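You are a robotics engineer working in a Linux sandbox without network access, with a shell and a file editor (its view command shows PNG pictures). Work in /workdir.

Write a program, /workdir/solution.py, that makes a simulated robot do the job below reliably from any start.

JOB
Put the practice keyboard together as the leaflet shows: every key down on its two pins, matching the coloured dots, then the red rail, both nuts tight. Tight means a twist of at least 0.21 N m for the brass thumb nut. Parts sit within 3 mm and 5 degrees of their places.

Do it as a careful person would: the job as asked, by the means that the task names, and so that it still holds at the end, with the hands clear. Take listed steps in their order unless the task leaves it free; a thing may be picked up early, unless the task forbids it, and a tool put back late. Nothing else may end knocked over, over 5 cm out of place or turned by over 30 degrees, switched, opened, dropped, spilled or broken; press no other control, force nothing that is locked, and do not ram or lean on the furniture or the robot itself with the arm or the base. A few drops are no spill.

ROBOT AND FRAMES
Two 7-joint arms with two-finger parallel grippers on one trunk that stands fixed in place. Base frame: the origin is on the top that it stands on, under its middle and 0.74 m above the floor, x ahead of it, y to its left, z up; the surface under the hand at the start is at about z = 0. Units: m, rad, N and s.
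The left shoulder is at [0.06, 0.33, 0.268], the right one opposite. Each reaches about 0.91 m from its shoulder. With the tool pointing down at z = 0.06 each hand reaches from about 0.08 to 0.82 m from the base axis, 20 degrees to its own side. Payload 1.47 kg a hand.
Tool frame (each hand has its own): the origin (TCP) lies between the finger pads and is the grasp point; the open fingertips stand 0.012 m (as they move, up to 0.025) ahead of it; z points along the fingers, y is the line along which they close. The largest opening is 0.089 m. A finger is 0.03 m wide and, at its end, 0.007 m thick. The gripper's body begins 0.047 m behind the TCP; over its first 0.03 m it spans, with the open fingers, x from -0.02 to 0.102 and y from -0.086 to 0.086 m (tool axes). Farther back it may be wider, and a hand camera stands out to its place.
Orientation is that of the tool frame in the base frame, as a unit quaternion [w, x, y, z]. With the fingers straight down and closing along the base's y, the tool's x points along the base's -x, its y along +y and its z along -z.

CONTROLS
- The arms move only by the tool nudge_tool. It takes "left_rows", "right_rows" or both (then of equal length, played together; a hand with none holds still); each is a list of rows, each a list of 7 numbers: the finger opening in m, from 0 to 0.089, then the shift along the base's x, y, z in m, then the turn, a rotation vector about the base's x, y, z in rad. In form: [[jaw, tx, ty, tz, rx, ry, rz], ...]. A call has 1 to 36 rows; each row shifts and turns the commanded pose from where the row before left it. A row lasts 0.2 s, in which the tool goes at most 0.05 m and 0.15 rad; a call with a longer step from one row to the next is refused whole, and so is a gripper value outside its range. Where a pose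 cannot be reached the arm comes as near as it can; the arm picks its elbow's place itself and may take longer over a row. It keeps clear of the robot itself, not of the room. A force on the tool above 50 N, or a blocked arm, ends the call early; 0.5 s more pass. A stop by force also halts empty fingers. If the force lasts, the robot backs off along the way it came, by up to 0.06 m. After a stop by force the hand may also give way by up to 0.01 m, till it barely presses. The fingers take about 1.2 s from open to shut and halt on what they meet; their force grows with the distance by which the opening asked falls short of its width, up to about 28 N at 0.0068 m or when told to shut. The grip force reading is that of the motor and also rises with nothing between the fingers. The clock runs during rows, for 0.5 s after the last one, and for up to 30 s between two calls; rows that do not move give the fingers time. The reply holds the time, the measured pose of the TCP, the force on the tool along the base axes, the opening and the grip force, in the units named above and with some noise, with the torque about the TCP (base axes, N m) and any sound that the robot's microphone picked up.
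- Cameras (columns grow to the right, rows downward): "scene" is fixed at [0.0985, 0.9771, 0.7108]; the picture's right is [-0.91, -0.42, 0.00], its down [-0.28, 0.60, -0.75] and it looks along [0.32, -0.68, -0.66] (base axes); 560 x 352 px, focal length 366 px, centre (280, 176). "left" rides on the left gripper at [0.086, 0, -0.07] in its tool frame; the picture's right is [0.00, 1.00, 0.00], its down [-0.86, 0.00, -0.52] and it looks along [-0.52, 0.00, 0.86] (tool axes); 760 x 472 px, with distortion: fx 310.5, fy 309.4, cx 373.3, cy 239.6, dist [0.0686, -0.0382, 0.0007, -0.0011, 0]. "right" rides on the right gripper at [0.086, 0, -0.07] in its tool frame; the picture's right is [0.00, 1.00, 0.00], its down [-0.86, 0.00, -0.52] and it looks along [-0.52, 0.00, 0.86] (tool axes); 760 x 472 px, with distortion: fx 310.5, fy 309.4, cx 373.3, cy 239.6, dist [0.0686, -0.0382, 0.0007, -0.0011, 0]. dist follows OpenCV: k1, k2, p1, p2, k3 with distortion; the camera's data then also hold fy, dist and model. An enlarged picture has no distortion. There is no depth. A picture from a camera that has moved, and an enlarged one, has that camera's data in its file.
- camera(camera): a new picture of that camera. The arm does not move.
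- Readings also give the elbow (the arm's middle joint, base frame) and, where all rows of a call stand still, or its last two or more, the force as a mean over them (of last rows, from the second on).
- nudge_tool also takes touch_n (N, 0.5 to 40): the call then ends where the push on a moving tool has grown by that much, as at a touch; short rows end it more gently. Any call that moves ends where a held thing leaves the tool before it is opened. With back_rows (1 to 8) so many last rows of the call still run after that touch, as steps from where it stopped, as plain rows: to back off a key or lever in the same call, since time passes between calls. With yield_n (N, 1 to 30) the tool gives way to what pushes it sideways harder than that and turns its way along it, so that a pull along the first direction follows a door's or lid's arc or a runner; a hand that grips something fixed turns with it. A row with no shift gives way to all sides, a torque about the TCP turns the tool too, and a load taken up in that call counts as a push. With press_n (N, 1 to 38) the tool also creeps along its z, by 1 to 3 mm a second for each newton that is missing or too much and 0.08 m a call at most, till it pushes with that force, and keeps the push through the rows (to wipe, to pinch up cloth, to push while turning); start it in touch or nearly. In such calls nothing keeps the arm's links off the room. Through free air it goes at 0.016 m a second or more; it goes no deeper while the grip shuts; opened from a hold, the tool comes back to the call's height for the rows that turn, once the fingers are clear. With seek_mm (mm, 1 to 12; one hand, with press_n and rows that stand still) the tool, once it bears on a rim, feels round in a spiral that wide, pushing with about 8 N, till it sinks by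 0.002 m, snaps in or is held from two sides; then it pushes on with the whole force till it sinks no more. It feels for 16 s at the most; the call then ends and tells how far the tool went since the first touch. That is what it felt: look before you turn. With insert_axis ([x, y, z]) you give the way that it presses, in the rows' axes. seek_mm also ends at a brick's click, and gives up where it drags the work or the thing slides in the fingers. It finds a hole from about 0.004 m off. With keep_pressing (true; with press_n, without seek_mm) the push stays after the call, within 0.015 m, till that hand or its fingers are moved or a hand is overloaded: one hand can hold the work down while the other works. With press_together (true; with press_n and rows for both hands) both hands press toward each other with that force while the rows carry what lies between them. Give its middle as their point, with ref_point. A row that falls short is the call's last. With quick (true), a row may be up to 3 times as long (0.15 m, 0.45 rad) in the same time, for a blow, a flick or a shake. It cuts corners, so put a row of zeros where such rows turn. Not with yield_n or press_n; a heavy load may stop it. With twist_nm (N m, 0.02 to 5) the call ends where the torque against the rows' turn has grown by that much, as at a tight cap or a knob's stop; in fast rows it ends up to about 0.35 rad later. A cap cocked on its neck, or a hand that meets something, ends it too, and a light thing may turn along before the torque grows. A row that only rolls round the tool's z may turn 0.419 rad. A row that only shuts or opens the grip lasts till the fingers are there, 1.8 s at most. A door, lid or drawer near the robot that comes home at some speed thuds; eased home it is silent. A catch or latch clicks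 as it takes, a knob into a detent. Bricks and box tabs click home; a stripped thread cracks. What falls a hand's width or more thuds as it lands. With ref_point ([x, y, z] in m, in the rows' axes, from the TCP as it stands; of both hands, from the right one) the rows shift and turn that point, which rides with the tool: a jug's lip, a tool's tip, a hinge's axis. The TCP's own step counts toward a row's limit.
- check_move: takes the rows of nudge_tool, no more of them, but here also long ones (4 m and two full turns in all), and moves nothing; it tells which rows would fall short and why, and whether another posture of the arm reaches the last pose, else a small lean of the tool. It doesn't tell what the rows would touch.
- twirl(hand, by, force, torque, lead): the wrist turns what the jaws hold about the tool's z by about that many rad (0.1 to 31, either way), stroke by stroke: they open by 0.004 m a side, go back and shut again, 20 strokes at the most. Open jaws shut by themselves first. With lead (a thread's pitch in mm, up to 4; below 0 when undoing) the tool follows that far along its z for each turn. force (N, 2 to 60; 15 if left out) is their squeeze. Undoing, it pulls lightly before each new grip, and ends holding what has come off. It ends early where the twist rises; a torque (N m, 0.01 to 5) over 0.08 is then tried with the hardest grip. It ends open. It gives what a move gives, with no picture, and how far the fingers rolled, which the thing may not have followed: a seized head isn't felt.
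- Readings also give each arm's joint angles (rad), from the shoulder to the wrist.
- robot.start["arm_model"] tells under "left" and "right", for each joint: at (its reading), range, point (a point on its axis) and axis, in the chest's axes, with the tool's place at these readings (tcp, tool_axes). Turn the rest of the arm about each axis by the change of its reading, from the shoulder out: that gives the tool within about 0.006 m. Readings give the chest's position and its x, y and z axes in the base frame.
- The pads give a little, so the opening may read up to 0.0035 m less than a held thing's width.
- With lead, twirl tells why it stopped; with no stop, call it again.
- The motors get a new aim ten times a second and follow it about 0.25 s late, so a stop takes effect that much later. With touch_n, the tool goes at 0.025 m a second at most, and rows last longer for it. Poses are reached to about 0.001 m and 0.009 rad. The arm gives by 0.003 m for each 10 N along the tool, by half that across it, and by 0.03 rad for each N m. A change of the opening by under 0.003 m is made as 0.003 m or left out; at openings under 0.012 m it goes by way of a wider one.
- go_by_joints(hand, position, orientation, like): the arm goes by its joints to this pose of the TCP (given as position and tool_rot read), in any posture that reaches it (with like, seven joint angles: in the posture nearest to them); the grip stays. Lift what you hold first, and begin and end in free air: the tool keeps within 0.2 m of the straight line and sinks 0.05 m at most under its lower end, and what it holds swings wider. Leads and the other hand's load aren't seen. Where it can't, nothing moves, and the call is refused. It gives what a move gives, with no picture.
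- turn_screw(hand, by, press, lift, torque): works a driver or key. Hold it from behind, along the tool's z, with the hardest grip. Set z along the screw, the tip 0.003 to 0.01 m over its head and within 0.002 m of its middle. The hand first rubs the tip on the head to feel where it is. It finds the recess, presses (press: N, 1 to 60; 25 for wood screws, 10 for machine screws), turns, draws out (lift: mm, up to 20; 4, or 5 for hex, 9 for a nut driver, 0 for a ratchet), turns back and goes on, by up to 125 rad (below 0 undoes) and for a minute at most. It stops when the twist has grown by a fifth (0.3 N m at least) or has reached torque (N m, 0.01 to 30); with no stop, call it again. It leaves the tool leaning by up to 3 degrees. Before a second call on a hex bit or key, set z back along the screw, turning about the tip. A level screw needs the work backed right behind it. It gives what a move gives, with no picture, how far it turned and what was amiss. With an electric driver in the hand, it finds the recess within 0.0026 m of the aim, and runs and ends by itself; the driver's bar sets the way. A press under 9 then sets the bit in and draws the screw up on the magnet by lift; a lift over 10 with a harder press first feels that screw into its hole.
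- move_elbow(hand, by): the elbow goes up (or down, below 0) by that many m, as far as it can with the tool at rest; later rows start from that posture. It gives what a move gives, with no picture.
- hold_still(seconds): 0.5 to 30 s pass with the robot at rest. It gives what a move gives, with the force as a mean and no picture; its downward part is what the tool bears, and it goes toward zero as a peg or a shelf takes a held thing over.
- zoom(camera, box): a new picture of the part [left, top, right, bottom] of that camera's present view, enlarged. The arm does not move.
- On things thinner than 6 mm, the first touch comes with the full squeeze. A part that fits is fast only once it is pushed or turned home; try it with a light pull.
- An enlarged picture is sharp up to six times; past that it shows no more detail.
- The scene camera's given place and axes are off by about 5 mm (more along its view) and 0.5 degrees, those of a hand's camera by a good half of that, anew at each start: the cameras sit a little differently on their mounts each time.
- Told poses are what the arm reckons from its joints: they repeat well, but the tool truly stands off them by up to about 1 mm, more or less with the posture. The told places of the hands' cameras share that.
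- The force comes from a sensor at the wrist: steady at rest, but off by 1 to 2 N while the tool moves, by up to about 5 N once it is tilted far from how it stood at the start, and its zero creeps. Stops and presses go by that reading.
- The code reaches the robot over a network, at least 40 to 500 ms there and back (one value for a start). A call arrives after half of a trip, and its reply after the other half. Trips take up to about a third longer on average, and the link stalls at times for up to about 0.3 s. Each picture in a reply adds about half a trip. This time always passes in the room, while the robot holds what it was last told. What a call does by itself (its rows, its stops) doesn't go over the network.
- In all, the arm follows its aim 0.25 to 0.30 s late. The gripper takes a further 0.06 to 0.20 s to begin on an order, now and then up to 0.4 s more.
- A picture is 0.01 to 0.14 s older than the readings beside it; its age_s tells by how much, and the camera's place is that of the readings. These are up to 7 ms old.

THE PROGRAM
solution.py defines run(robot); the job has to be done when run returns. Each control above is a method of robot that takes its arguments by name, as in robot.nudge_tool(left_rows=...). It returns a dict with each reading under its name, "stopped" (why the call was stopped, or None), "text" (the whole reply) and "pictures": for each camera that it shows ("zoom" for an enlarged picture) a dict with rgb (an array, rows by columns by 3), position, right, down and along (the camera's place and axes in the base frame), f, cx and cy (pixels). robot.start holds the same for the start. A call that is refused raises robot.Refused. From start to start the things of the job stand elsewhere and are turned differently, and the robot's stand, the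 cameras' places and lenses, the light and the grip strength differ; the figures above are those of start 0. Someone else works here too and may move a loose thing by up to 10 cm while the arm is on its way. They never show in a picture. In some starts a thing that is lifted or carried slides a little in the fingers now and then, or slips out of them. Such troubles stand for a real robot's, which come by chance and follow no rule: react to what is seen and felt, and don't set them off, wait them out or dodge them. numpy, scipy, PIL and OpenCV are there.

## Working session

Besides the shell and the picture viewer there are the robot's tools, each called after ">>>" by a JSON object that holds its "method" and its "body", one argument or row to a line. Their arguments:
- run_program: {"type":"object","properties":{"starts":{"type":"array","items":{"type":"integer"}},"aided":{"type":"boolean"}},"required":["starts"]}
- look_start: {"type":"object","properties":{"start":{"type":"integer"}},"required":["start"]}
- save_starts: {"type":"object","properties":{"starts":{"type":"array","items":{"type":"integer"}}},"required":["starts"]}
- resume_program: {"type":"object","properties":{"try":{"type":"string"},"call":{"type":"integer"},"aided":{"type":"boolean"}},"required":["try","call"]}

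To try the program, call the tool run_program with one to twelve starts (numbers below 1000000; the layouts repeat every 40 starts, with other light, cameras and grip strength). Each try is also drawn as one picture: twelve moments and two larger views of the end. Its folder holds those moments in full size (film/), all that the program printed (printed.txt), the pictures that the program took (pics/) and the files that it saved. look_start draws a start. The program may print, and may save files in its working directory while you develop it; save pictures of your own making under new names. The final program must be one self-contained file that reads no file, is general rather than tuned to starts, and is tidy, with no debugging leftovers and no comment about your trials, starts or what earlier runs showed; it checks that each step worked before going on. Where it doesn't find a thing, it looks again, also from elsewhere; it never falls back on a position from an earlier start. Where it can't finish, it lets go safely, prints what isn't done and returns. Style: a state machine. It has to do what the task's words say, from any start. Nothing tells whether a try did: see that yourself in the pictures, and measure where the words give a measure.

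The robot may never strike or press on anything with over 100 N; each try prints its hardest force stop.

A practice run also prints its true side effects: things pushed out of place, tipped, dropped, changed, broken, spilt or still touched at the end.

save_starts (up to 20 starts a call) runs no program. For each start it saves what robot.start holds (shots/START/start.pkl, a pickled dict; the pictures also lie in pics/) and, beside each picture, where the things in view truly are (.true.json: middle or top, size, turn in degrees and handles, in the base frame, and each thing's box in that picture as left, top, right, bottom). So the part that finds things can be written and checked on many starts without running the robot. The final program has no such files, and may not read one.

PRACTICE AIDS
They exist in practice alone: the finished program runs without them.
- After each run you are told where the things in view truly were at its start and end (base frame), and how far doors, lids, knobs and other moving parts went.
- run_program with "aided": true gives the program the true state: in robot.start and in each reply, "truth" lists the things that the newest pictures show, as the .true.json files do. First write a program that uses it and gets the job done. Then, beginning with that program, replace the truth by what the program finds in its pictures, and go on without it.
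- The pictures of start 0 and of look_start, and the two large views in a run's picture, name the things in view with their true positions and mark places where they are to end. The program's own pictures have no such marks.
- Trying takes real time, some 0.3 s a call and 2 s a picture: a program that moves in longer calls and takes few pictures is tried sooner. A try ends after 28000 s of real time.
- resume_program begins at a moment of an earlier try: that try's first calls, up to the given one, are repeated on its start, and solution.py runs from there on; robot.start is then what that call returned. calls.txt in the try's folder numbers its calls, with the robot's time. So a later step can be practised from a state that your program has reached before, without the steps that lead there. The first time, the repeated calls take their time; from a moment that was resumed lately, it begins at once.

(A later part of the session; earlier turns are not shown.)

>>> {"method": "run_program", "body": {
  "starts": [122,149,46,125,131,126,154,155,157,158],
  "aided": true
}}

```text
start 122: the program ran to its end; ended at 1421 s after 660 calls; force stops 0; side effects: none; picture: runs/062_start122/film.png
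truly, at the start (base frame, m): key frame middle [0.488, -0.014, 0.042], turned 87.0 degrees; white c key middle [0.346, -0.305, 0.011], turned -90.0 degrees; white d key middle [0.366, 0.228, 0.011], turned -88.0 degrees; white e key middle [0.37, -0.171, 0.011], turned -89.0 degrees; white f key middle [0.55, -0.397, 0.011], turned 84.0 degrees; white g key middle [0.386, 0.14, 0.011], turned -87.0 degrees; white a key middle [0.372, -0.245, 0.011], turned -90.0 degrees; white b key middle [0.197, 0.443, 0.011], turned -96.0 degrees; white top c key middle [0.39, 0.315, 0.011], turned -90.0 degrees; black key middle [0.416, 0.187, 0.017], turned -90.0 degrees; black key middle [0.283, 0.272, 0.017], turned 91.0 degrees; black key middle [0.355, 0.366, 0.017], turned -99.0 degrees; black key middle [0.415, -0.207, 0.017], turned -90.0 degrees; black key middle [0.415, -0.341, 0.017], turned -90.0 degrees; key stop rail middle [0.116, 0.059, 0.007], turned 73.0 degrees; brass thumb nut middle [0.295, -0.112, 0.008], turned -121.0 degrees
truly, at the end (base frame, m): key frame middle [0.488, -0.013, 0.042], turned 87.0 degrees; white c key middle [0.478, -0.095, 0.042], turned 87.0 degrees; white d key middle [0.479, -0.072, 0.042], turned 87.0 degrees; white e key middle [0.481, -0.048, 0.042], turned 87.0 degrees; white f key middle [0.483, -0.025, 0.042], turned 87.0 degrees; white g key middle [0.482, -0.001, 0.042], turned 87.0 degrees; white a key middle [0.485, 0.022, 0.042], turned 87.0 degrees; white b key middle [0.486, 0.046, 0.042], turned 87.0 degrees; white top c key middle [0.487, 0.069, 0.042], turned 87.0 degrees; black key middle [0.456, -0.015, 0.048], turned 87.0 degrees; black key middle [0.461, 0.038, 0.048], turned 87.0 degrees; black key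 middle [0.458, 0.011, 0.048], turned 87.0 degrees; black key middle [0.453, -0.084, 0.048], turned 87.0 degrees; black key middle [0.455, -0.057, 0.048], turned 87.0 degrees; key stop rail middle [0.409, -0.008, 0.064], turned -93.0 degrees; brass thumb nut middle [0.413, 0.095, 0.079], turned -88.0 degrees
fitted 16 {'orie': 1, 'cali': 1, 'surv': 1, 'choo': 20, 'loca': 18, 'gras': 18, 'carr': 16, 'lowe': 16, 'rele': 16, 'insp': 16, 'hunt': 1, 'spin': 2, 'tigh': 2, 'fini': 1} grip 20.5 real 1816 cpu 95

start 149: the program ran to its end; ended at 1801 s after 839 calls; force stops 0; side effects: none; picture: runs/062_start149/film.png
truly, at the start (base frame, m): key frame middle [0.346, 0.235, 0.042], turned -91.0 degrees; white c key middle [0.518, -0.197, 0.011], turned 96.0 degrees; white d key middle [0.336, 0.479, 0.011], turned -91.0 degrees; white e key middle [0.326, 0.083, 0.011], turned -90.0 degrees; white f key middle [0.381, -0.128, 0.011], turned -90.0 degrees; white g key middle [0.048, 0.517, 0.011], turned -134.0 degrees; white a key middle [0.425, -0.029, 0.011], turned -99.0 degrees; white b key middle [0.319, 0.681, 0.011], turned -80.0 degrees; white top c key middle [0.34, 0.565, 0.011], turned -90.0 degrees; black key middle [0.367, 0.388, 0.017], turned -86.0 degrees; black key middle [0.366, 0.523, 0.017], turned -90.0 degrees; black key middle [0.313, 0.621, 0.017], turned -90.0 degrees; black key middle [0.337, 0.044, 0.017], turned -89.0 degrees; black key middle [0.347, -0.089, 0.017], turned 87.0 degrees; key stop rail middle [0.151, 0.265, 0.007], turned -88.0 degrees; brass thumb nut middle [0.101, 0.19, 0.008], turned 163.0 degrees
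truly, at the end (base frame, m): key frame middle [0.346, 0.235, 0.042], turned -91.0 degrees; white c key middle [0.354, 0.317, 0.042], turned -91.0 degrees; white d key middle [0.353, 0.294, 0.042], turned -91.0 degrees; white e key middle [0.353, 0.27, 0.042], turned -91.0 degrees; white f key middle [0.353, 0.247, 0.042], turned -91.0 degrees; white g key middle [0.352, 0.223, 0.042], turned -91.0 degrees; white a key middle [0.351, 0.2, 0.042], turned -91.0 degrees; white b key middle [0.351, 0.176, 0.042], turned -91.0 degrees; white top c key middle [0.35, 0.153, 0.042], turned -91.0 degrees; black key middle [0.379, 0.307, 0.048], turned -91.0 degrees; black key middle [0.378, 0.279, 0.048], turned -92.0 degrees; black key middle [0.376, 0.211, 0.048], turned -91.0 degrees; black key middle [0.378, 0.238, 0.048], turned -91.0 degrees; black key middle [0.376, 0.184, 0.048], turned -92.0 degrees; key stop rail middle [0.426, 0.233, 0.064], turned -91.0 degrees; brass thumb nut middle [0.424, 0.129, 0.079], turned 41.0 degrees
fitted 16 {'orie': 1, 'cali': 1, 'surv': 1, 'choo': 24, 'loca': 22, 'gras': 21, 'carr': 17, 'lowe': 17, 'rele': 16, 'insp': 16, 'shif': 4, 'reco': 3, 'hunt': 1, 'spin': 4, 'tigh': 4, 'fini': 1} grip 20.7 real 2326 cpu 108

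start 46: the program ran to its end; ended at 1670 s after 755 calls; force stops 0; side effects: none; picture: runs/062_start46/film.png
truly, at the start (base frame, m): key frame middle [0.477, 0.037, 0.042], turned -90.0 degrees; white c key middle [0.499, -0.215, 0.011], turned -94.0 degrees; white d key middle [0.371, 0.521, 0.011], turned -88.0 degrees; white e key middle [0.388, -0.11, 0.011], turned -89.0 degrees; white f key middle [0.497, -0.34, 0.011], turned -96.0 degrees; white g key middle [0.389, 0.193, 0.011], turned -90.0 degrees; white a key middle [0.116, 0.018, 0.011], turned -172.0 degrees; white b key middle [0.39, 0.451, 0.011], turned -90.0 degrees; white top c key middle [0.389, 0.365, 0.011], turned -92.0 degrees; black key middle [0.385, 0.245, 0.017], turned -81.0 degrees; black key middle [0.395, 0.321, 0.017], turned -93.0 degrees; black key middle [0.416, 0.408, 0.017], turned -90.0 degrees; black key middle [0.38, -0.148, 0.017], turned -89.0 degrees; black key middle [0.422, -0.279, 0.017], turned -93.0 degrees; key stop rail middle [0.184, 0.122, 0.007], turned -91.0 degrees; brass thumb nut middle [0.243, 0.237, 0.008], turned 171.0 degrees
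truly, at the end (base frame, m): key frame middle [0.479, 0.036, 0.042], turned -91.0 degrees; white c key middle [0.485, 0.118, 0.042], turned -91.0 degrees; white d key middle [0.485, 0.094, 0.042], turned -91.0 degrees; white e key middle [0.485, 0.071, 0.042], turned -91.0 degrees; white f key middle [0.484, 0.047, 0.042], turned -91.0 degrees; white g key middle [0.484, 0.024, 0.042], turned -91.0 degrees; white a key middle [0.484, 0.0, 0.042], turned -91.0 degrees; white b key middle [0.483, -0.023, 0.042], turned -91.0 degrees; white top c key middle [0.483, -0.047, 0.042], turned -91.0 degrees; black key middle [0.511, 0.108, 0.048], turned -91.0 degrees; black key middle [0.511, 0.08, 0.048], turned -91.0 degrees; black key middle [0.51, 0.039, 0.048], turned -91.0 degrees; black key middle [0.51, 0.012, 0.048], turned -91.0 degrees; black key middle [0.509, -0.015, 0.048], turned -91.0 degrees; key stop rail middle [0.558, 0.035, 0.064], turned -91.0 degrees; brass thumb nut middle [0.557, -0.069, 0.079], turned 136.0 degrees
fitted 16 {'orie': 1, 'cali': 1, 'surv': 1, 'choo': 27, 'loca': 20, 'gras': 22, 'carr': 17, 'lowe': 17, 'rele': 16, 'insp': 19, 'shif': 3, 'reco': 2, 'hunt': 3, 'spin': 2, 'tigh': 2, 'fini': 1} grip 21.8 real 2039 cpu 106

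start 125: the program ran to its end; ended at 1854 s after 756 calls; force stops 0; side effects: none; picture: runs/062_start125/film.png
truly, at the start (base frame, m): key frame middle [0.453, -0.1, 0.042], turned 92.0 degrees; white c key middle [0.382, -0.547, 0.011], turned -83.0 degrees; white d key middle [0.371, 0.135, 0.011], turned -89.0 degrees; white e key middle [0.35, -0.252, 0.011], turned -92.0 degrees; white f key middle [0.433, -0.48, 0.011], turned -90.0 degrees; white g key middle [0.39, 0.044, 0.011], turned -90.0 degrees; white a key middle [0.331, -0.382, 0.011], turned -87.0 degrees; white b key middle [0.337, 0.329, 0.011], turned -104.0 degrees; white top c key middle [0.379, 0.215, 0.011], turned -94.0 degrees; black key middle [0.384, 0.095, 0.017], turned -88.0 degrees; black key middle [0.416, 0.173, 0.017], turned -90.0 degrees; black key middle [0.416, 0.258, 0.017], turned -90.0 degrees; black key middle [0.348, -0.323, 0.017], turned -96.0 degrees; black key middle [0.413, -0.428, 0.017], turned -86.0 degrees; key stop rail middle [0.154, -0.1, 0.007], turned 177.0 degrees; brass thumb nut middle [0.188, -0.307, 0.008], turned 73.0 degrees
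truly, at the end (base frame, m): key frame middle [0.453, -0.1, 0.042], turned 92.0 degrees; white c key middle [0.449, -0.183, 0.042], turned 92.0 degrees; white d key middle [0.449, -0.159, 0.042], turned 92.0 degrees; white e key middle [0.449, -0.135, 0.042], turned 92.0 degrees; white f key middle [0.448, -0.112, 0.042], turned 92.0 degrees; white g key middle [0.447, -0.089, 0.042], turned 92.0 degrees; white a key middle [0.446, -0.065, 0.042], turned 92.0 degrees; white b key middle [0.446, -0.041, 0.042], turned 92.0 degrees; white top c key middle [0.445, -0.018, 0.042], turned 92.0 degrees; black key middle [0.422, -0.105, 0.048], turned 92.0 degrees; black key middle [0.421, -0.078, 0.048], turned 92.0 degrees; black key middle [0.42, -0.051, 0.048], turned 92.0 degrees; black key middle [0.424, -0.174, 0.048], turned 92.0 degrees; black key middle [0.423, -0.146, 0.048], turned 92.0 degrees; key stop rail middle [0.372, -0.103, 0.064], turned -88.0 degrees; brass thumb nut middle [0.376, -0.207, 0.079], turned 7.0 degrees
fitted 16 {'orie': 1, 'cali': 1, 'surv': 1, 'choo': 28, 'loca': 23, 'gras': 23, 'carr': 16, 'lowe': 16, 'rele': 16, 'insp': 16, 'hunt': 4, 'shif': 2, 'spin': 2, 'tigh': 2, 'fini': 1} grip 21.7 real 2164 cpu 119

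start 131: the program ran to its end; ended at 1420 s after 676 calls; force stops 0; side effects: none; picture: runs/062_start131/film.png
truly, at the start (base frame, m): key frame middle [0.454, 0.047, 0.042], turned 87.0 degrees; white c key middle [0.34, -0.248, 0.011], turned -90.0 degrees; white d key middle [0.287, 0.278, 0.011], turned -89.0 degrees; white e key middle [0.403, -0.112, 0.011], turned -94.0 degrees; white f key middle [0.449, -0.406, 0.011], turned 70.0 degrees; white g key middle [0.34, 0.194, 0.011], turned -90.0 degrees; white a key middle [0.352, -0.199, 0.011], turned -92.0 degrees; white b key middle [0.197, 0.431, 0.011], turned -94.0 degrees; white top c key middle [0.34, 0.365, 0.011], turned -90.0 degrees; black key middle [0.358, 0.241, 0.017], turned -91.0 degrees; black key middle [0.279, 0.33, 0.017], turned -91.0 degrees; black key middle [0.36, 0.53, 0.017], turned -65.0 degrees; black key middle [0.365, -0.157, 0.017], turned -90.0 degrees; black key middle [0.259, -0.327, 0.017], turned 89.0 degrees; key stop rail middle [0.142, -0.05, 0.007], turned -99.0 degrees; brass thumb nut middle [0.078, 0.087, 0.008], turned 40.0 degrees
truly, at the end (base frame, m): key frame middle [0.454, 0.048, 0.042], turned 87.0 degrees; white c key middle [0.443, -0.034, 0.042], turned 87.0 degrees; white d key middle [0.445, -0.011, 0.042], turned 86.0 degrees; white e key middle [0.446, 0.013, 0.042], turned 87.0 degrees; white f key middle [0.448, 0.036, 0.042], turned 87.0 degrees; white g key middle [0.449, 0.06, 0.042], turned 86.0 degrees; white a key middle [0.451, 0.083, 0.042], turned 87.0 degrees; white b key middle [0.452, 0.107, 0.042], turned 86.0 degrees; white top c key middle [0.454, 0.13, 0.042], turned 87.0 degrees;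 black key middle [0.421, 0.004, 0.048], turned 87.0 degrees; black key middle [0.423, 0.073, 0.048], turned 87.0 degrees; black key middle [0.422, 0.046, 0.048], turned 86.0 degrees; black key middle [0.418, -0.023, 0.048], turned 87.0 degrees; black key middle [0.426, 0.099, 0.048], turned 87.0 degrees; key stop rail middle [0.373, 0.052, 0.064], turned -93.0 degrees; brass thumb nut middle [0.38, 0.156, 0.079], turned -157.0 degrees
fitted 16 {'orie': 1, 'cali': 1, 'surv': 1, 'choo': 21, 'loca': 20, 'gras': 19, 'carr': 18, 'lowe': 18, 'rele': 16, 'insp': 16, 'spin': 2, 'tigh': 2, 'shif': 1, 'fini': 1} grip 22.6 real 1841 cpu 84

start 126: the program ran to its end; ended at 1353 s after 693 calls; force stops 0; side effects: none; picture: runs/062_start126/film.png
truly, at the start (base frame, m): key frame middle [0.477, 0.037, 0.042], turned -90.0 degrees; white c key middle [0.499, -0.215, 0.011], turned -94.0 degrees; white d key middle [0.371, 0.521, 0.011], turned -88.0 degrees; white e key middle [0.388, -0.11, 0.011], turned -89.0 degrees; white f key middle [0.497, -0.34, 0.011], turned -96.0 degrees; white g key middle [0.389, 0.193, 0.011], turned -90.0 degrees; white a key middle [0.116, 0.018, 0.011], turned -172.0 degrees; white b key middle [0.39, 0.451, 0.011], turned -90.0 degrees; white top c key middle [0.389, 0.365, 0.011], turned -92.0 degrees; black key middle [0.385, 0.245, 0.017], turned -81.0 degrees; black key middle [0.395, 0.321, 0.017], turned -93.0 degrees; black key middle [0.416, 0.408, 0.017], turned -90.0 degrees; black key middle [0.38, -0.148, 0.017], turned -89.0 degrees; black key middle [0.422, -0.279, 0.017], turned -93.0 degrees; key stop rail middle [0.184, 0.122, 0.007], turned -91.0 degrees; brass thumb nut middle [0.243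, 0.237, 0.008], turned 171.0 degrees
truly, at the end (base frame, m): key frame middle [0.477, 0.038, 0.042], turned -90.0 degrees; white c key middle [0.482, 0.12, 0.042], turned -90.0 degrees; white d key middle [0.483, 0.096, 0.042], turned -90.0 degrees; white e key middle [0.483, 0.073, 0.042], turned -90.0 degrees; white f key middle [0.483, 0.049, 0.042], turned -90.0 degrees; white g key middle [0.483, 0.026, 0.042], turned -89.0 degrees; white a key middle [0.483, 0.003, 0.042], turned -90.0 degrees; white b key middle [0.484, -0.021, 0.042], turned -89.0 degrees; white top c key middle [0.483, -0.044, 0.042], turned -89.0 degrees; black key middle [0.507, 0.111, 0.048], turned -89.0 degrees; black key middle [0.508, 0.082, 0.048], turned -90.0 degrees; black key middle [0.508, 0.041, 0.048], turned -90.0 degrees; black key middle [0.508, 0.014, 0.048], turned -89.0 degrees; black key middle [0.509, -0.013, 0.048], turned -90.0 degrees; key stop rail middle [0.557, 0.039, 0.064], turned -90.0 degrees; brass thumb nut middle [0.558, -0.066, 0.079], turned 137.0 degrees
fitted 16 {'orie': 1, 'cali': 1, 'surv': 1, 'choo': 18, 'loca': 17, 'gras': 17, 'carr': 18, 'lowe': 18, 'rele': 16, 'insp': 16, 'shif': 1, 'reco': 1, 'spin': 2, 'tigh': 2, 'fini': 1} grip 23.0 real 1790 cpu 76

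start 154: the program ran to its end; ended at 1902 s after 781 calls; force stops 0; side effects: none; picture: runs/062_start154/film.png
truly, at the start (base frame, m): key frame middle [0.441, -0.005, 0.042], turned -90.0 degrees; white c key middle [0.428, -0.306, 0.011], turned -90.0 degrees; white d key middle [0.391, 0.232, 0.011], turned -87.0 degrees; white e key middle [0.381, -0.167, 0.011], turned -92.0 degrees; white f key middle [0.488, -0.42, 0.011], turned 106.0 degrees; white g key middle [0.39, 0.144, 0.011], turned -90.0 degrees; white a key middle [0.373, -0.254, 0.011], turned 95.0 degrees; white b key middle [0.311, 0.426, 0.011], turned -99.0 degrees; white top c key middle [0.378, 0.316, 0.011], turned -93.0 degrees; black key middle [0.416, 0.187, 0.017], turned -90.0 degrees; black key middle [0.416, 0.273, 0.017], turned -90.0 degrees; black key middle [0.4, 0.364, 0.017], turned -93.0 degrees; black key middle [0.415, -0.207, 0.017], turned -90.0 degrees; black key middle [0.415, -0.341, 0.017], turned -90.0 degrees; key stop rail middle [0.193, -0.062, 0.007], turned -86.0 degrees; brass thumb nut middle [0.188, 0.201, 0.008], turned 154.0 degrees
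truly, at the end (base frame, m): key frame middle [0.441, -0.005, 0.042], turned -90.0 degrees; white c key middle [0.446, 0.078, 0.042], turned -90.0 degrees; white d key middle [0.446, 0.054, 0.042], turned -90.0 degrees; white e key middle [0.446, 0.03, 0.042], turned -90.0 degrees; white f key middle [0.446, 0.007, 0.042], turned -90.0 degrees; white g key middle [0.447, -0.017, 0.042], turned -90.0 degrees; white a key middle [0.447, -0.04, 0.042], turned -90.0 degrees; white b key middle [0.448, -0.064, 0.042], turned -90.0 degrees; white top c key middle [0.448, -0.087, 0.042], turned -89.0 degrees; black key middle [0.471, 0.069, 0.048], turned -90.0 degrees; black key middle [0.471, 0.04, 0.048], turned -89.0 degrees; black key middle [0.473, -0.055, 0.048], turned -90.0 degrees; black key middle [0.472, -0.002, 0.048], turned -90.0 degrees; black key middle [0.472, -0.028, 0.048], turned -90.0 degrees; key stop rail middle [0.522, -0.005, 0.064], turned -90.0 degrees; brass thumb nut middle [0.521, 0.1, 0.079], turned 164.0 degrees
fitted 16 {'orie': 1, 'cali': 1, 'surv': 1, 'choo': 26, 'loca': 22, 'gras': 21, 'carr': 20, 'lowe': 17, 'rele': 16, 'insp': 19, 'reco': 4, 'hunt': 3, 'spin': 3, 'tigh': 2, 'shif': 1, 'fini': 1} grip 28.8 real 2220 cpu 116

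start 155: the program ran to its end; ended at 1793 s after 812 calls; force stops 0; side effects: none; picture: runs/062_start155/film.png
truly, at the start (base frame, m): key frame middle [0.414, 0.186, 0.042], turned -91.0 degrees; white c key middle [0.358, -0.126, 0.011], turned -91.0 degrees; white d key middle [0.215, 0.428, 0.011], turned -89.0 degrees; white e key middle [0.399, 0.03, 0.011], turned -89.0 degrees; white f key middle [0.555, -0.217, 0.011], turned 92.0 degrees; white g key middle [0.348, 0.337, 0.011], turned -91.0 degrees; white a key middle [0.459, -0.078, 0.011], turned -92.0 degrees; white b key middle [0.254, 0.611, 0.011], turned -92.0 degrees; white top c key middle [0.39, 0.515, 0.011], turned -90.0 degrees; black key middle [0.416, 0.387, 0.017], turned -90.0 degrees; black key middle [0.327, 0.703, 0.017], turned 100.0 degrees; black key middle [0.383, 0.566, 0.017], turned -91.0 degrees; black key middle [0.448, -0.027, 0.017], turned -90.0 degrees; black key middle [0.113, -0.092, 0.017], turned 8.0 degrees; key stop rail middle [0.133, 0.158, 0.007], turned 126.0 degrees; brass thumb nut middle [0.424, 0.442, 0.008], turned -115.0 degrees
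truly, at the end (base frame, m): key frame middle [0.414, 0.186, 0.042], turned -91.0 degrees; white c key middle [0.421, 0.268, 0.042], turned -91.0 degrees; white d key middle [0.421, 0.244, 0.042], turned -91.0 degrees; white e key middle [0.421, 0.221, 0.042], turned -91.0 degrees; white f key middle [0.421, 0.197, 0.042], turned -91.0 degrees; white g key middle [0.42, 0.174, 0.042], turned -91.0 degrees; white a key middle [0.42, 0.15, 0.042], turned -91.0 degrees; white b key middle [0.42, 0.127, 0.042], turned -91.0 degrees; white top c key middle [0.418, 0.103, 0.042], turned -91.0 degrees; black key middle [0.447, 0.258, 0.048], turned -91.0 degrees; black key middle [0.446, 0.189, 0.048], turned -91.0 degrees; black key middle [0.447, 0.23, 0.048], turned -91.0 degrees; black key middle [0.446, 0.162, 0.048], turned -91.0 degrees; black key middle [0.445, 0.135, 0.048], turned -91.0 degrees; key stop rail middle [0.494, 0.184, 0.064], turned -91.0 degrees; brass thumb nut middle [0.496, 0.289, 0.079], turned -136.0 degrees
fitted 16 {'orie': 1, 'cali': 1, 'surv': 1, 'choo': 25, 'hunt': 4, 'loca': 18, 'gras': 20, 'carr': 17, 'lowe': 16, 'rele': 16, 'insp': 16, 'shif': 3, 'spin': 4, 'tigh': 4, 'reco': 1, 'fini': 1} grip 28.7 real 2280 cpu 136

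start 157: the program ran to its end; ended at 1381 s after 689 calls; force stops 0; side effects: none; picture: runs/062_start157/film.png
truly, at the start (base frame, m): key frame middle [0.394, -0.006, 0.042], turned -88.0 degrees; white c key middle [0.451, -0.298, 0.011], turned -86.0 degrees; white d key middle [0.39, 0.23, 0.011], turned -90.0 degrees; white e key middle [0.36, -0.204, 0.011], turned -92.0 degrees; white f key middle [0.39, -0.384, 0.011], turned -90.0 degrees; white g key middle [0.39, 0.144, 0.011], turned -90.0 degrees; white a key middle [0.39, -0.25, 0.011], turned -90.0 degrees; white b key middle [0.37, 0.433, 0.011], turned -100.0 degrees; white top c key middle [0.39, 0.315, 0.011], turned -90.0 degrees; black key middle [0.416, 0.187, 0.017], turned -90.0 degrees; black key middle [0.416, 0.273, 0.017], turned -90.0 degrees; black key middle [0.392, 0.355, 0.017], turned -90.0 degrees; black key middle [0.517, -0.45, 0.017], turned 83.0 degrees; black key middle [0.432, -0.348, 0.017], turned -92.0 degrees; key stop rail middle [0.123, -0.022, 0.007], turned 97.0 degrees; tall valve middle [0.43, -0.565, 0.057], turned -90.0 degrees
truly, at the end (base frame, m): key frame middle [0.394, -0.005, 0.042], turned -88.0 degrees; white c key middle [0.396, 0.077, 0.042], turned -88.0 degrees; white d key middle [0.397, 0.054, 0.042], turned -88.0 degrees; white e key middle [0.397, 0.03, 0.042], turned -87.0 degrees; white f key middle [0.399, 0.007, 0.042], turned -88.0 degrees; white g key middle [0.4, -0.017, 0.042], turned -88.0 degrees; white a key middle [0.401, -0.04, 0.042], turned -88.0 degrees; white b key middle [0.402, -0.064, 0.042], turned -88.0 degrees; white top c key middle [0.402, -0.087, 0.042], turned -88.0 degrees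; black key middle [0.421, 0.069, 0.048], turned -87.0 degrees; black key middle [0.422, 0.041, 0.048], turned -87.0 degrees; black key middle [0.427, -0.054, 0.048], turned -87.0 degrees; black key middle [0.424, -0.028, 0.048], turned -88.0 degrees; black key middle [0.423, 0.0, 0.048], turned -88.0 degrees; key stop rail middle [0.473, -0.001, 0.064], turned -88.0 degrees; brass thumb nut middle [0.478, -0.106, 0.079], turned -103.0 degrees
fitted 16 {'orie': 1, 'cali': 1, 'surv': 1, 'choo': 18, 'loca': 17, 'gras': 17, 'carr': 16, 'lowe': 16, 'rele': 16, 'insp': 18, 'reco': 2, 'spin': 2, 'tigh': 2, 'shif': 1, 'fini': 1} grip 20.8 real 1712 cpu 77

start 158: the program ran to its end; ended at 1831 s after 795 calls; force stops 0; side effects: none; picture: runs/062_start158/film.png
truly, at the start (base frame, m): key frame middle [0.394, 0.194, 0.042], turned -89.0 degrees; white c key middle [0.396, -0.097, 0.011], turned -90.0 degrees; white d key middle [0.378, 0.426, 0.011], turned -85.0 degrees; white e key middle [0.347, 0.042, 0.011], turned -90.0 degrees; white f key middle [0.427, -0.252, 0.011], turned 91.0 degrees; white g key middle [0.371, 0.363, 0.011], turned -87.0 degrees; white a key middle [0.39, -0.05, 0.011], turned -90.0 degrees; white b key middle [0.378, 0.598, 0.011], turned -90.0 degrees; white top c key middle [0.375, 0.52, 0.011], turned -88.0 degrees; black key middle [0.322, 0.691, 0.017], turned -75.0 degrees; black key middle [0.117, 0.509, 0.017], turned 166.0 degrees; black key middle [0.416, 0.558, 0.017], turned -90.0 degrees; black key middle [0.418, 0.005, 0.017], turned -90.0 degrees; black key middle [0.347, -0.185, 0.017], turned -81.0 degrees; key stop rail middle [0.183, 0.172, 0.007], turned -89.0 degrees; brass thumb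 nut middle [0.129, 0.24, 0.008], turned -49.0 degrees
truly, at the end (base frame, m): key frame middle [0.394, 0.195, 0.042], turned -89.0 degrees; white c key middle [0.399, 0.277, 0.042], turned -89.0 degrees; white d key middle [0.398, 0.253, 0.042], turned -89.0 degrees; white e key middle [0.399, 0.23, 0.042], turned -89.0 degrees; white f key middle [0.4, 0.207, 0.042], turned -89.0 degrees; white g key middle [0.401, 0.183, 0.042], turned -89.0 degrees; white a key middle [0.401, 0.16, 0.042], turned -89.0 degrees; white b key middle [0.402, 0.136, 0.042], turned -88.0 degrees; white top c key middle [0.402, 0.113, 0.042], turned -89.0 degrees; black key middle [0.425, 0.199, 0.048], turned -89.0 degrees; black key middle [0.426, 0.145, 0.048], turned -89.0 degrees; black key middle [0.423, 0.268, 0.048], turned -89.0 degrees; black key middle [0.424, 0.24, 0.048], turned -88.0 degrees; black key middle [0.425, 0.172, 0.048], turned -89.0 degrees; key stop rail middle [0.474, 0.197, 0.064], turned 91.0 degrees; brass thumb nut middle [0.477, 0.092, 0.079], turned 30.0 degrees
fitted 16 {'orie': 1, 'cali': 1, 'surv': 1, 'choo': 27, 'hunt': 4, 'loca': 21, 'gras': 22, 'carr': 20, 'lowe': 19, 'rele': 16, 'insp': 16, 'reco': 4, 'hand': 1, 'shif': 5, 'spin': 2, 'tigh': 2, 'fini': 1} grip 24.8 real 2199 cpu 128
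```

```bash
cd /workdir && R=$(ls -d runs/0* | tail -1 | cut -c6-8) && for d in runs/${R}_*; do echo "${d#runs/} $(grep -o 'grip [0-9.]*' $d/printed.txt)"; grep 'wring' $d/log.txt | sed -E 's/, \[[-0-9., ]*\]\)//g'; done
```

```text
062_start122 grip 20.5
    wring right True 10/5/0.2:2 19/9/0.2:0 24/7/0.1:0 34/8/0.1:1 34/3/0.8:25 37/2/1.4:29 38/3/2.2:30 [(-121.0] [(-121.0]
    wring left True 10/4/0.5:-1 18/4/0.5:0 25/6/0.4:-2 33/6/0.6:0 34/2/1.3:19 38/5/2.3:31 36/5/2.9:29 [(-83.0] [(-88.0]
062_start125 grip 21.7
    wring right True 10/5/0.1:2 21/8/0.2:3 26/6/0.3:1 36/8/0.1:-2 34/3/0.9:27 38/3/1.4:28 [(10.0] [(7.0]
    wring left True 8/3/0.5:0 18/7/0.8:0 25/7/0.7:-1 32/6/0.3:-3 35/3/0.9:22 36/4/1.9:24 36/4/3.0:32 38/6/3.7:29 [(7.0] [(7.0]
062_start126 grip 23.0
    wring left True 8/3/0.2:-2 16/6/0.4:2 22/5/0.4:0 29/7/0.4:-2 34/6/0.3:-4 35/4/1.6:26 38/5/2.1:29 36/4/2.3:30 [(171.0] [(171.0]
    wring right True 8/4/0.3:-1 15/4/0.3:0 20/5/0.3:-3 27/6/0.4:-2 32/4/0.2:-4 36/4/1.2:25 35/2/1.8:26 37/3/2.9:27 37/3/3.4:28 [(139.0] [(137.0]
062_start131 grip 22.6
    wring right True 10/4/0.6:1 20/8/0.9:9 25/6/0.6:0 34/6/0.9:2 35/1/1.2:29 34/3/2.2:24 38/4/3.2:31 [(40.0] [(40.0]
    wring left True 10/4/0.3:-1 21/7/0.4:-4 27/5/0.4:-1 38/8/0.5:-5 35/5/1.6:22 37/6/2.6:30 39/6/3.2:34 [(-152.0] [(-157.0]
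062_start149 grip 20.7
    wring left True 10/3/0.4:0 20/5/0.5:-2 29/7/0.6:-1 34/5/0.4:2 37/6/1.5:23 39/8/2.1:30 35/3/1.7:26 36/2/1.6:24 40/2/2.6:26 36/5/2.1:30 [(163.0] [(163.0]
    wring left True 12/5/0.4:-3 19/5/0.4:-1 27/6/0.5:-1 36/7/0.6:2 36/7/1.7:24 37/5/1.7:29 38/4/1.6:30 [(163.0] [(163.0]
    wring left True 10/5/0.5:-1 18/5/0.5:-1 26/7/0.7:-2 34/7/0.6:-1 35/6/1.9:18 37/7/2.9:26 39/7/3.4:24 35/4/2.7:23 37/3/2.3:26 38/2/2.2:24 38/3/2.6:24 37/5/2.6:25 38/5/3.2:31 40/5/3.9:31 [(49.0] [(42.0]
    wring left True 9/5/0.4:-4 18/6/0.8:1 25/5/1.0:-1 34/8/0.9:0 36/5/1.7:25 36/5/2.3:27 37/4/2.0:29 [(42.0] [(41.0]
062_start154 grip 28.8
    wring right True 6/3/0.4:2 12/3/0.3:-3 19/7/0.3:-4 24/6/0.2:-1 28/4/0.2:0 34/6/0.2:-3 35/1/0.8:26 37/3/1.8:32 37/4/2.7:30 [(167.0] [(164.0]
    wring right True 8/3/0.2:-2 16/5/0.1:1 21/6/0.3:2 29/8/0.2:2 32/5/0.1:0 35/2/0.8:26 37/3/2.0:28 38/3/2.6:29 [(164.0] [(164.0]
062_start155 grip 28.7
    wring left True 8/3/0.3:4 17/6/0.5:-1 24/6/0.4:2 31/6/0.1:-2 36/7/0.4:-1 35/3/1.1:28 36/3/1.4:26 37/2/1.2:33 [(-133.0] [(-137.0]
    wring left False 8/4/0.2:0 15/5/0.1:-2 22/6/0.2:-4 29/7/0.2:-3 34/7/0.2:-1 36/5/1.4:23 37/3/1.8:23 37/3/1.8:23 37/3/1.5:28 38/1/1.0:24 37/2/1.8:20 38/3/1.9:-26 1/0/3.5:1 [(-137.0] [(-136.0]
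    wring left False 6/2/0.2:-1 16/7/0.4:0 20/4/0.2:-3 29/7/0.3:-1 34/7/0.3:-7 37/5/1.3:26 37/4/1.6:24 35/1/1.3:26 38/1/1.2:-1 39/1/1.4:-2 2/1/0.9:1 [(-136.0] [(-136.0]
    wring left True 8/4/0.4:1 15/5/0.4:-3 20/5/0.2:-5 29/8/0.5:-4 34/5/0.2:-8 36/4/1.2:28 36/3/1.5:29 [(-136.0] [(-136.0]
062_start157 grip 20.8
    wring left True 8/4/0.2:-4 16/4/0.4:-2 23/7/0.5:0 31/7/0.4:-2 35/5/0.1:-2 37/4/0.9:25 36/3/1.5:29 38/2/1.5:28 [(37.0] [(37.0]
    wring right True 9/4/0.1:-2 18/7/0.3:1 23/6/0.2:1 31/7/0.2:1 35/5/0.1:1 34/2/1.0:29 38/3/1.7:31 [(-98.0] [(-103.0]
062_start158 grip 24.8
    wring left True 8/3/0.4:1 17/6/0.6:-2 24/6/0.5:1 32/7/0.4:-4 36/5/1.4:23 37/6/1.7:30 37/4/1.7:26 36/2/1.4:24 39/1/1.3:29 [(-49.0] [(-49.0]
    wring left True 7/3/0.2:-1 16/5/0.4:1 23/7/0.5:0 30/6/0.4:0 35/6/0.2:4 37/4/0.4:30 36/3/1.3:27 [(37.0] [(30.0]
062_start46 grip 21.8
    wring left True 7/2/0.4:-4 15/3/0.7:-4 20/4/0.7:-4 29/7/0.8:-7 33/4/0.5:-8 35/4/1.2:28 36/3/2.3:30 [(171.0] [(171.0]
    wring right True 8/5/0.2:1 16/7/0.0:0 20/6/0.1:2 27/6/0.3:0 32/5/0.1:4 35/4/0.7:26 37/4/3.1:29 38/3/2.8:28 [(141.0] [(136.0]
```

```bash
cd /workdir && ls -d runs/0* | tail -5 && wc -l src/*.py && grep -n "def wring" -A75 src/d_arm.py
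```

```text
runs/062_start154
runs/062_start155
runs/062_start157
runs/062_start158
runs/062_start46
    90 src/a_base.py
   278 src/b_shapes.py
   446 src/c_vision.py
   294 src/d_arm.py
   252 src/e_job.py
   742 src/f_machine.py
  2102 total
138:    def wring(self, enough):
139-        """Bears down on what the fingertips touch and turns it clockwise, till it has twice held a twist at rest.
140-
141-        Tells whether it has. The arm gives under the load, so each step also keeps the hand level and over its spot.
142-        """
143-        spot, unloaded, held = self.hand[:3, 3], self.reading("ft_torque")[2], 0
144-        for _ in range(15):
145-            force, off = self.reading("force"), step_between(pose(spot, heading(self.hand)), self.hand)
146-            held += self.reading("ft_torque")[2] - unloaded + np.cross(off[:3], force)[2] > enough
147-            if held == 2:
148-                return True
149-            deeper, turn = 2.5 * GIVE * min(PRESS - force[2], 12), 0.15 * (force[2] > 0.8 * PRESS)
150-            step = np.r_[2 * GIVE * force[:2] - 0.5 * off[:2], -deeper, -off[3:5], -turn]
151-            self.follow([stepped(self.aim, step * k / 3) for k in (1, 2, 3)])
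152-            if self.reply["stopped"] or np.linalg.norm(self.hand[:3, 3] - spot) > 0.005:
153-                break
154-        return False
155-
156-    def withdraw(self, distance=0.04):
157-        self.move(self.drawn_in(backed(self.aim, distance)), 0.015)
158-
159-    def rise_to(self, height, pace=ROW_SHIFT):
160-        """Goes straight up, or aslant and out from among the posts if the robot itself is in the way."""
161-        for ahead in (0, max(0.25 - self.aim[0, 3], 0)):
162-            above = self.drawn_in(pose((ahead, 0, height - self.aim[2, 3])) @ self.aim)
163-            if self.aim[2, 3] > height - 0.003 or self.follow(line(self.aim, above, pace)):
164-                return
165-            if "out of reach" not in self.reply["text"]:
166-                break
167-        raise Halted
168-
169-    def wound_up(self, slack=1.3):
170-        """Whether the shoulder or the wrist has turned far from its usual posture over many moves."""
171-        shoulder, _, upper_arm, _, forearm = self.reading("joint angles")[:5]
172-        return max(abs(shoulder - USUAL_JOINTS[0]), abs(upper_arm) + 0.15, abs(forearm)) > slack
173-
174-    def take_posture(self, target, joints):
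175-        """Goes to a pose in the posture nearest to some joint angles, if the arm finds a way there."""
176-        turn = np.roll(Rotation.from_matrix((target @ TOOL_TO_HAND)[:3, :3]).as_quat(), 1)
177-        with suppress(self.robot.Refused):
178-            self.reply = self.robot.go_by_joints(hand=self.name, position=target[:3, 3].tolist(),
179-                                                 orientation=turn.tolist(), like=list(map(float, joints)))
180-            self.aim = self.hand
181-
182-    def unwind(self, load=()):
183-        """Takes the arm back to its usual posture, if it has wound up.
184-
185-        A shoulder that has turned over comes back only from farther out, where the upper arm stands upright.
186-        """
187-        wrist = np.clip(self.polar(self.aim)[2], 0.5, 5)
188-        usual, farther = (self.from_polar((reach, -0.3 * self.side, wrist, HIGH, 0, 0)) for reach in (0.29, 0.45))
189-        for start, end in ((usual, usual), (farther, usual), (farther, farther)):
190-            if self.wound_up():
191-                with suppress(Halted):
192-                    self.rise_to(HIGH - 0.1)
193-                self.follow(self.route(start, load))
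194-                self.take_posture(end, [*USUAL_JOINTS, wrist - np.pi])
195-
196-    def polar(self, hand):
197-        """A hand pose as reach and bearing from the shoulder, wrist turn, height, pitch and roll."""
198-        away = hand[:2, 3] - self.shoulder
199-        bearing = np.arctan2(away[1], away[0])
200-        yaw, pitch, roll = Rotation.from_matrix(hand[:3, :3]).as_euler("ZYX")
201-        wrist = (self.side * (yaw - bearing) - LEAST_WRIST) % (2 * np.pi) + LEAST_WRIST
202-        return np.array([np.linalg.norm(away), bearing, wrist, hand[2, 3], pitch, roll])
203-
204-    def from_polar(self, polar):
205-        reach, bearing, wrist, height, pitch, roll = polar
206-        place = self.shoulder + reach * np.array([np.cos(bearing), np.sin(bearing)])
207-        return pose((*place, height), bearing + self.side * wrist, pitch, roll)
208-
209-    def strain(self, hand, shifts=(0, 0, 0)):
210-        """How near the wrist comes to its stop or to being straight at a hand pose, or at shifted copies of it."""
211-        away = (hand[:3, 3] + shifts)[..., :2] - self.shoulder
212-        wrist = (self.side * (heading(hand) - np.arctan2(away[..., 1], away[..., 0])) - LEAST_WRIST) % (2 * np.pi)
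213-        return np.maximum(np.abs(wrist - 3.3) - 2.5, 0) + np.maximum(-unit(away) @ hand[:2, 2] - 0.15, 0)
```

```bash
cd /workdir && grep -n "def stroke_yaws" -B2 -A130 src/f_machine.py
```

```text
267-        return self.plan.seat if self.step.kind == "rail" else key_release(self.step, self.held)
268-
269:    def stroke_yaws(self):
270-        """The hand's headings through one clockwise stroke on the nut."""
271-        bearing = self.arm.polar(self.screw)[1] + 0.15 * self.arm.side
272-        return np.linspace(*sorted((bearing, 1.75 * self.arm.side), reverse=True), 20)
273-
274-    # ------------------------------------------------------------ small actions
275-
276-    def park(self, arm):
277-        parked = pose((0.25, 0.62 * arm.side, HIGH), 1.3 * arm.side)
278-        if np.linalg.norm(arm.aim[:3, 3] - parked[:3, 3]) > 0.02:
279-            arm.rise_to(HIGH - 0.1)
280-            arm.unwind()
281-            arm.rise_to(HIGH)
282-            arm.travel(parked)
283-            arm.take_posture(parked, PARKED_JOINTS)
284-
285-    def use(self, arm):
286-        """Makes room for one arm by parking the other at its own side."""
287-        for self.arm in self.arms:
288-            if self.arm is not arm:
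289-                self.park(self.arm)
290-        self.arm = arm
291-
292-    def let_go(self):
293-        self.held = None
294-        self.arm.grip(self.arm.opening + 0.006)
295-
296-    def adopt(self, plan):
297-        """Returns the state that begins to carry out a plan."""
298-        self.plan = plan
299-        return State.GRASP if plan.grasp.width else State.PUSH
300-
301-    def lift(self):
302-        """Takes the held part up, clear of the things on the table; a nut goes back the way the hand came."""
303-        if self.plan.part.kind == "nut" and self.arm.aim[2, 3] < CARRY_HEIGHT - 0.04:
304-            self.arm.move(self.arm.drawn_in(approach(self.arm.aim)))
305-        lowest = apply(self.arm.aim, self.load())[:, 2].min()
306-        self.arm.rise_to(max(CARRY_HEIGHT, self.arm.aim[2, 3] + 0.11 - lowest))
307-
308-    def panorama(self):
309-        """Yields pictures of the whole table, each time from slightly different places."""
310-        aside = 0.03 * np.sin(2.0 * (self.visits[State.ORIENT] + self.visits[State.SURVEY] - 1))
311-        for arm in self.arms:
312-            arm.jaw = OPEN
313-            arm.rise_to(HIGH)
314-        for arm in sorted(self.arms, key=lambda arm: arm is not self.arm):
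315-            self.use(arm)
316-            arm.unwind()
317-            for x, y, yaw in LOOKOUTS:
318-                arm.follow(arm.route(camera_over((x + abs(aside), (y + aside) * arm.side, 0.46), yaw * arm.side, 0.3)))
319-                yield arm.look()
320-
321-    def circle(self, place, back, height):
322-        """Pictures of a place from four sides."""
323-        self.use(min(self.arms, key=lambda arm: abs(np.linalg.norm(place[:2] - arm.shoulder) - 0.42)))
324-        arm, views = self.arm, []
325-        arm.jaw = OPEN
326-        arm.unwind()
327-        turns = 0.7 + 0.25 * np.sin(2.0 * self.visits[State.HUNT]) + np.arange(4) * 1.45
328-        for turn in turns[::-1] if arm.polar(arm.aim)[2] > np.pi else turns:
329-            arm.follow(arm.route(arm.lookout(place, arm.polar(pose(place))[1] + turn * arm.side, back, height)))
330-            views.append(arm.look())
331-        return views
332-
333-    def examine(self, views, place):
334-        """Settles what lies round a place, from several pictures of it."""
335-        near = [seen for seen in self.loose if np.linalg.norm((seen.middle - place)[:2]) < 0.2]
336-        self.loose = [seen for seen in self.loose if seen not in near]
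337-        self.loose += filter(None, (confirm_standing(views, seen) for seen in near))
338-        cells = np.linalg.norm((TABLE_CELLS - place)[..., :2], axis=-1) < 0.22
339-        while self.missing():
340-            seen = self.find_missing(views, cells, self.missing())
341-            if seen.colour < BORNE_OUT * (1 + (seen.kind == "nut")) or seen.count < 0.07 * len(SHAPES[seen.kind].skin):
342-                break
343-            self.loose.append(confirm_standing(views, seen) or seen)
344-
345-    # ------------------------------------------------------------ states
346-
347-    def orient(self):
348-        """Looks for the frame, by its row of coloured dots."""
349-        for view in self.panorama():
350-            for seen in filter(believable, detect(view, "dots")):
351-                self.frame = flat(seen.pose)
352-                return State.CALIBRATE
353-        return State.ORIENT
354-
355-    def calibrate(self):
356-        """Finds how each camera sits on its hand, from the frame seen under several turns."""
357-        for arm in self.arms:
358-            if arm.calibrated:
359-                continue
360-            self.use(arm)
361-            arm.unwind()
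362-            views, frames = [], {}
363-            for x, y, z, yaw, tilt in STUDY:
364-                arm.follow(arm.route(pose(self.frame[:3, 3]) @ camera_over((x, y * arm.side, z), yaw * arm.side, tilt)))
365-                views.append(view := arm.look())
366-                dots = detect(view, "dots", self.frame[:2, 3], 0.2)
367-                guess = next((seen.pose for seen in dots if seen.colour > 0.6), self.frame)
368-                seen = search(view, "frame", flat(guess), ROUND_ABOUT, UNCALIBRATED, enough=0.72)
369-                if seen.share > 0.6:
370-                    self.frame = frames[view] = refit(view, "frame", seen.pose, UNCALIBRATED).pose
371-            if len(frames) < 3:
372-                return State.ORIENT
373-            mount_error, frame, share = find_mount_error(views, frames)
374-            if share < 0.6:
375-                return State.ORIENT
376-            arm.mount_error, arm.calibrated, self.frame = mount_error, True, frame
377-        return State.SURVEY
378-
379-    def survey(self):
380-        """Looks over the whole table for the loose parts."""
381-        self.loose, views = [], []
382-        for view in self.panorama():
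383-            views.append(view)
384-            self.take_stock(view, self.needed())
385-        found, self.loose = sorted(self.loose, key=lambda seen: -seen.share * seen.colour), []
386-        for seen in found:
387-            if self.missing()[seen.kind]:
388-                self.loose.append(seen)
389-        if self.field is None:
390-            self.map_table()
391-        self.unfound = self.missing()
392-        traces = [self.find_missing(views, self.viewed, [kind]) for kind in self.unfound]
393-        self.leads = [trace.middle for trace in traces if trace.count > 0]
394-        return State.CHOOSE
395-
396-    def choose(self):
397-        """Takes the leaflet's next step, and settles the part and the arm for it. Fallen parts are seen to first."""
398-        step = next((step for step in self.steps if not step.fitted), None)
399-        if step is None:
```

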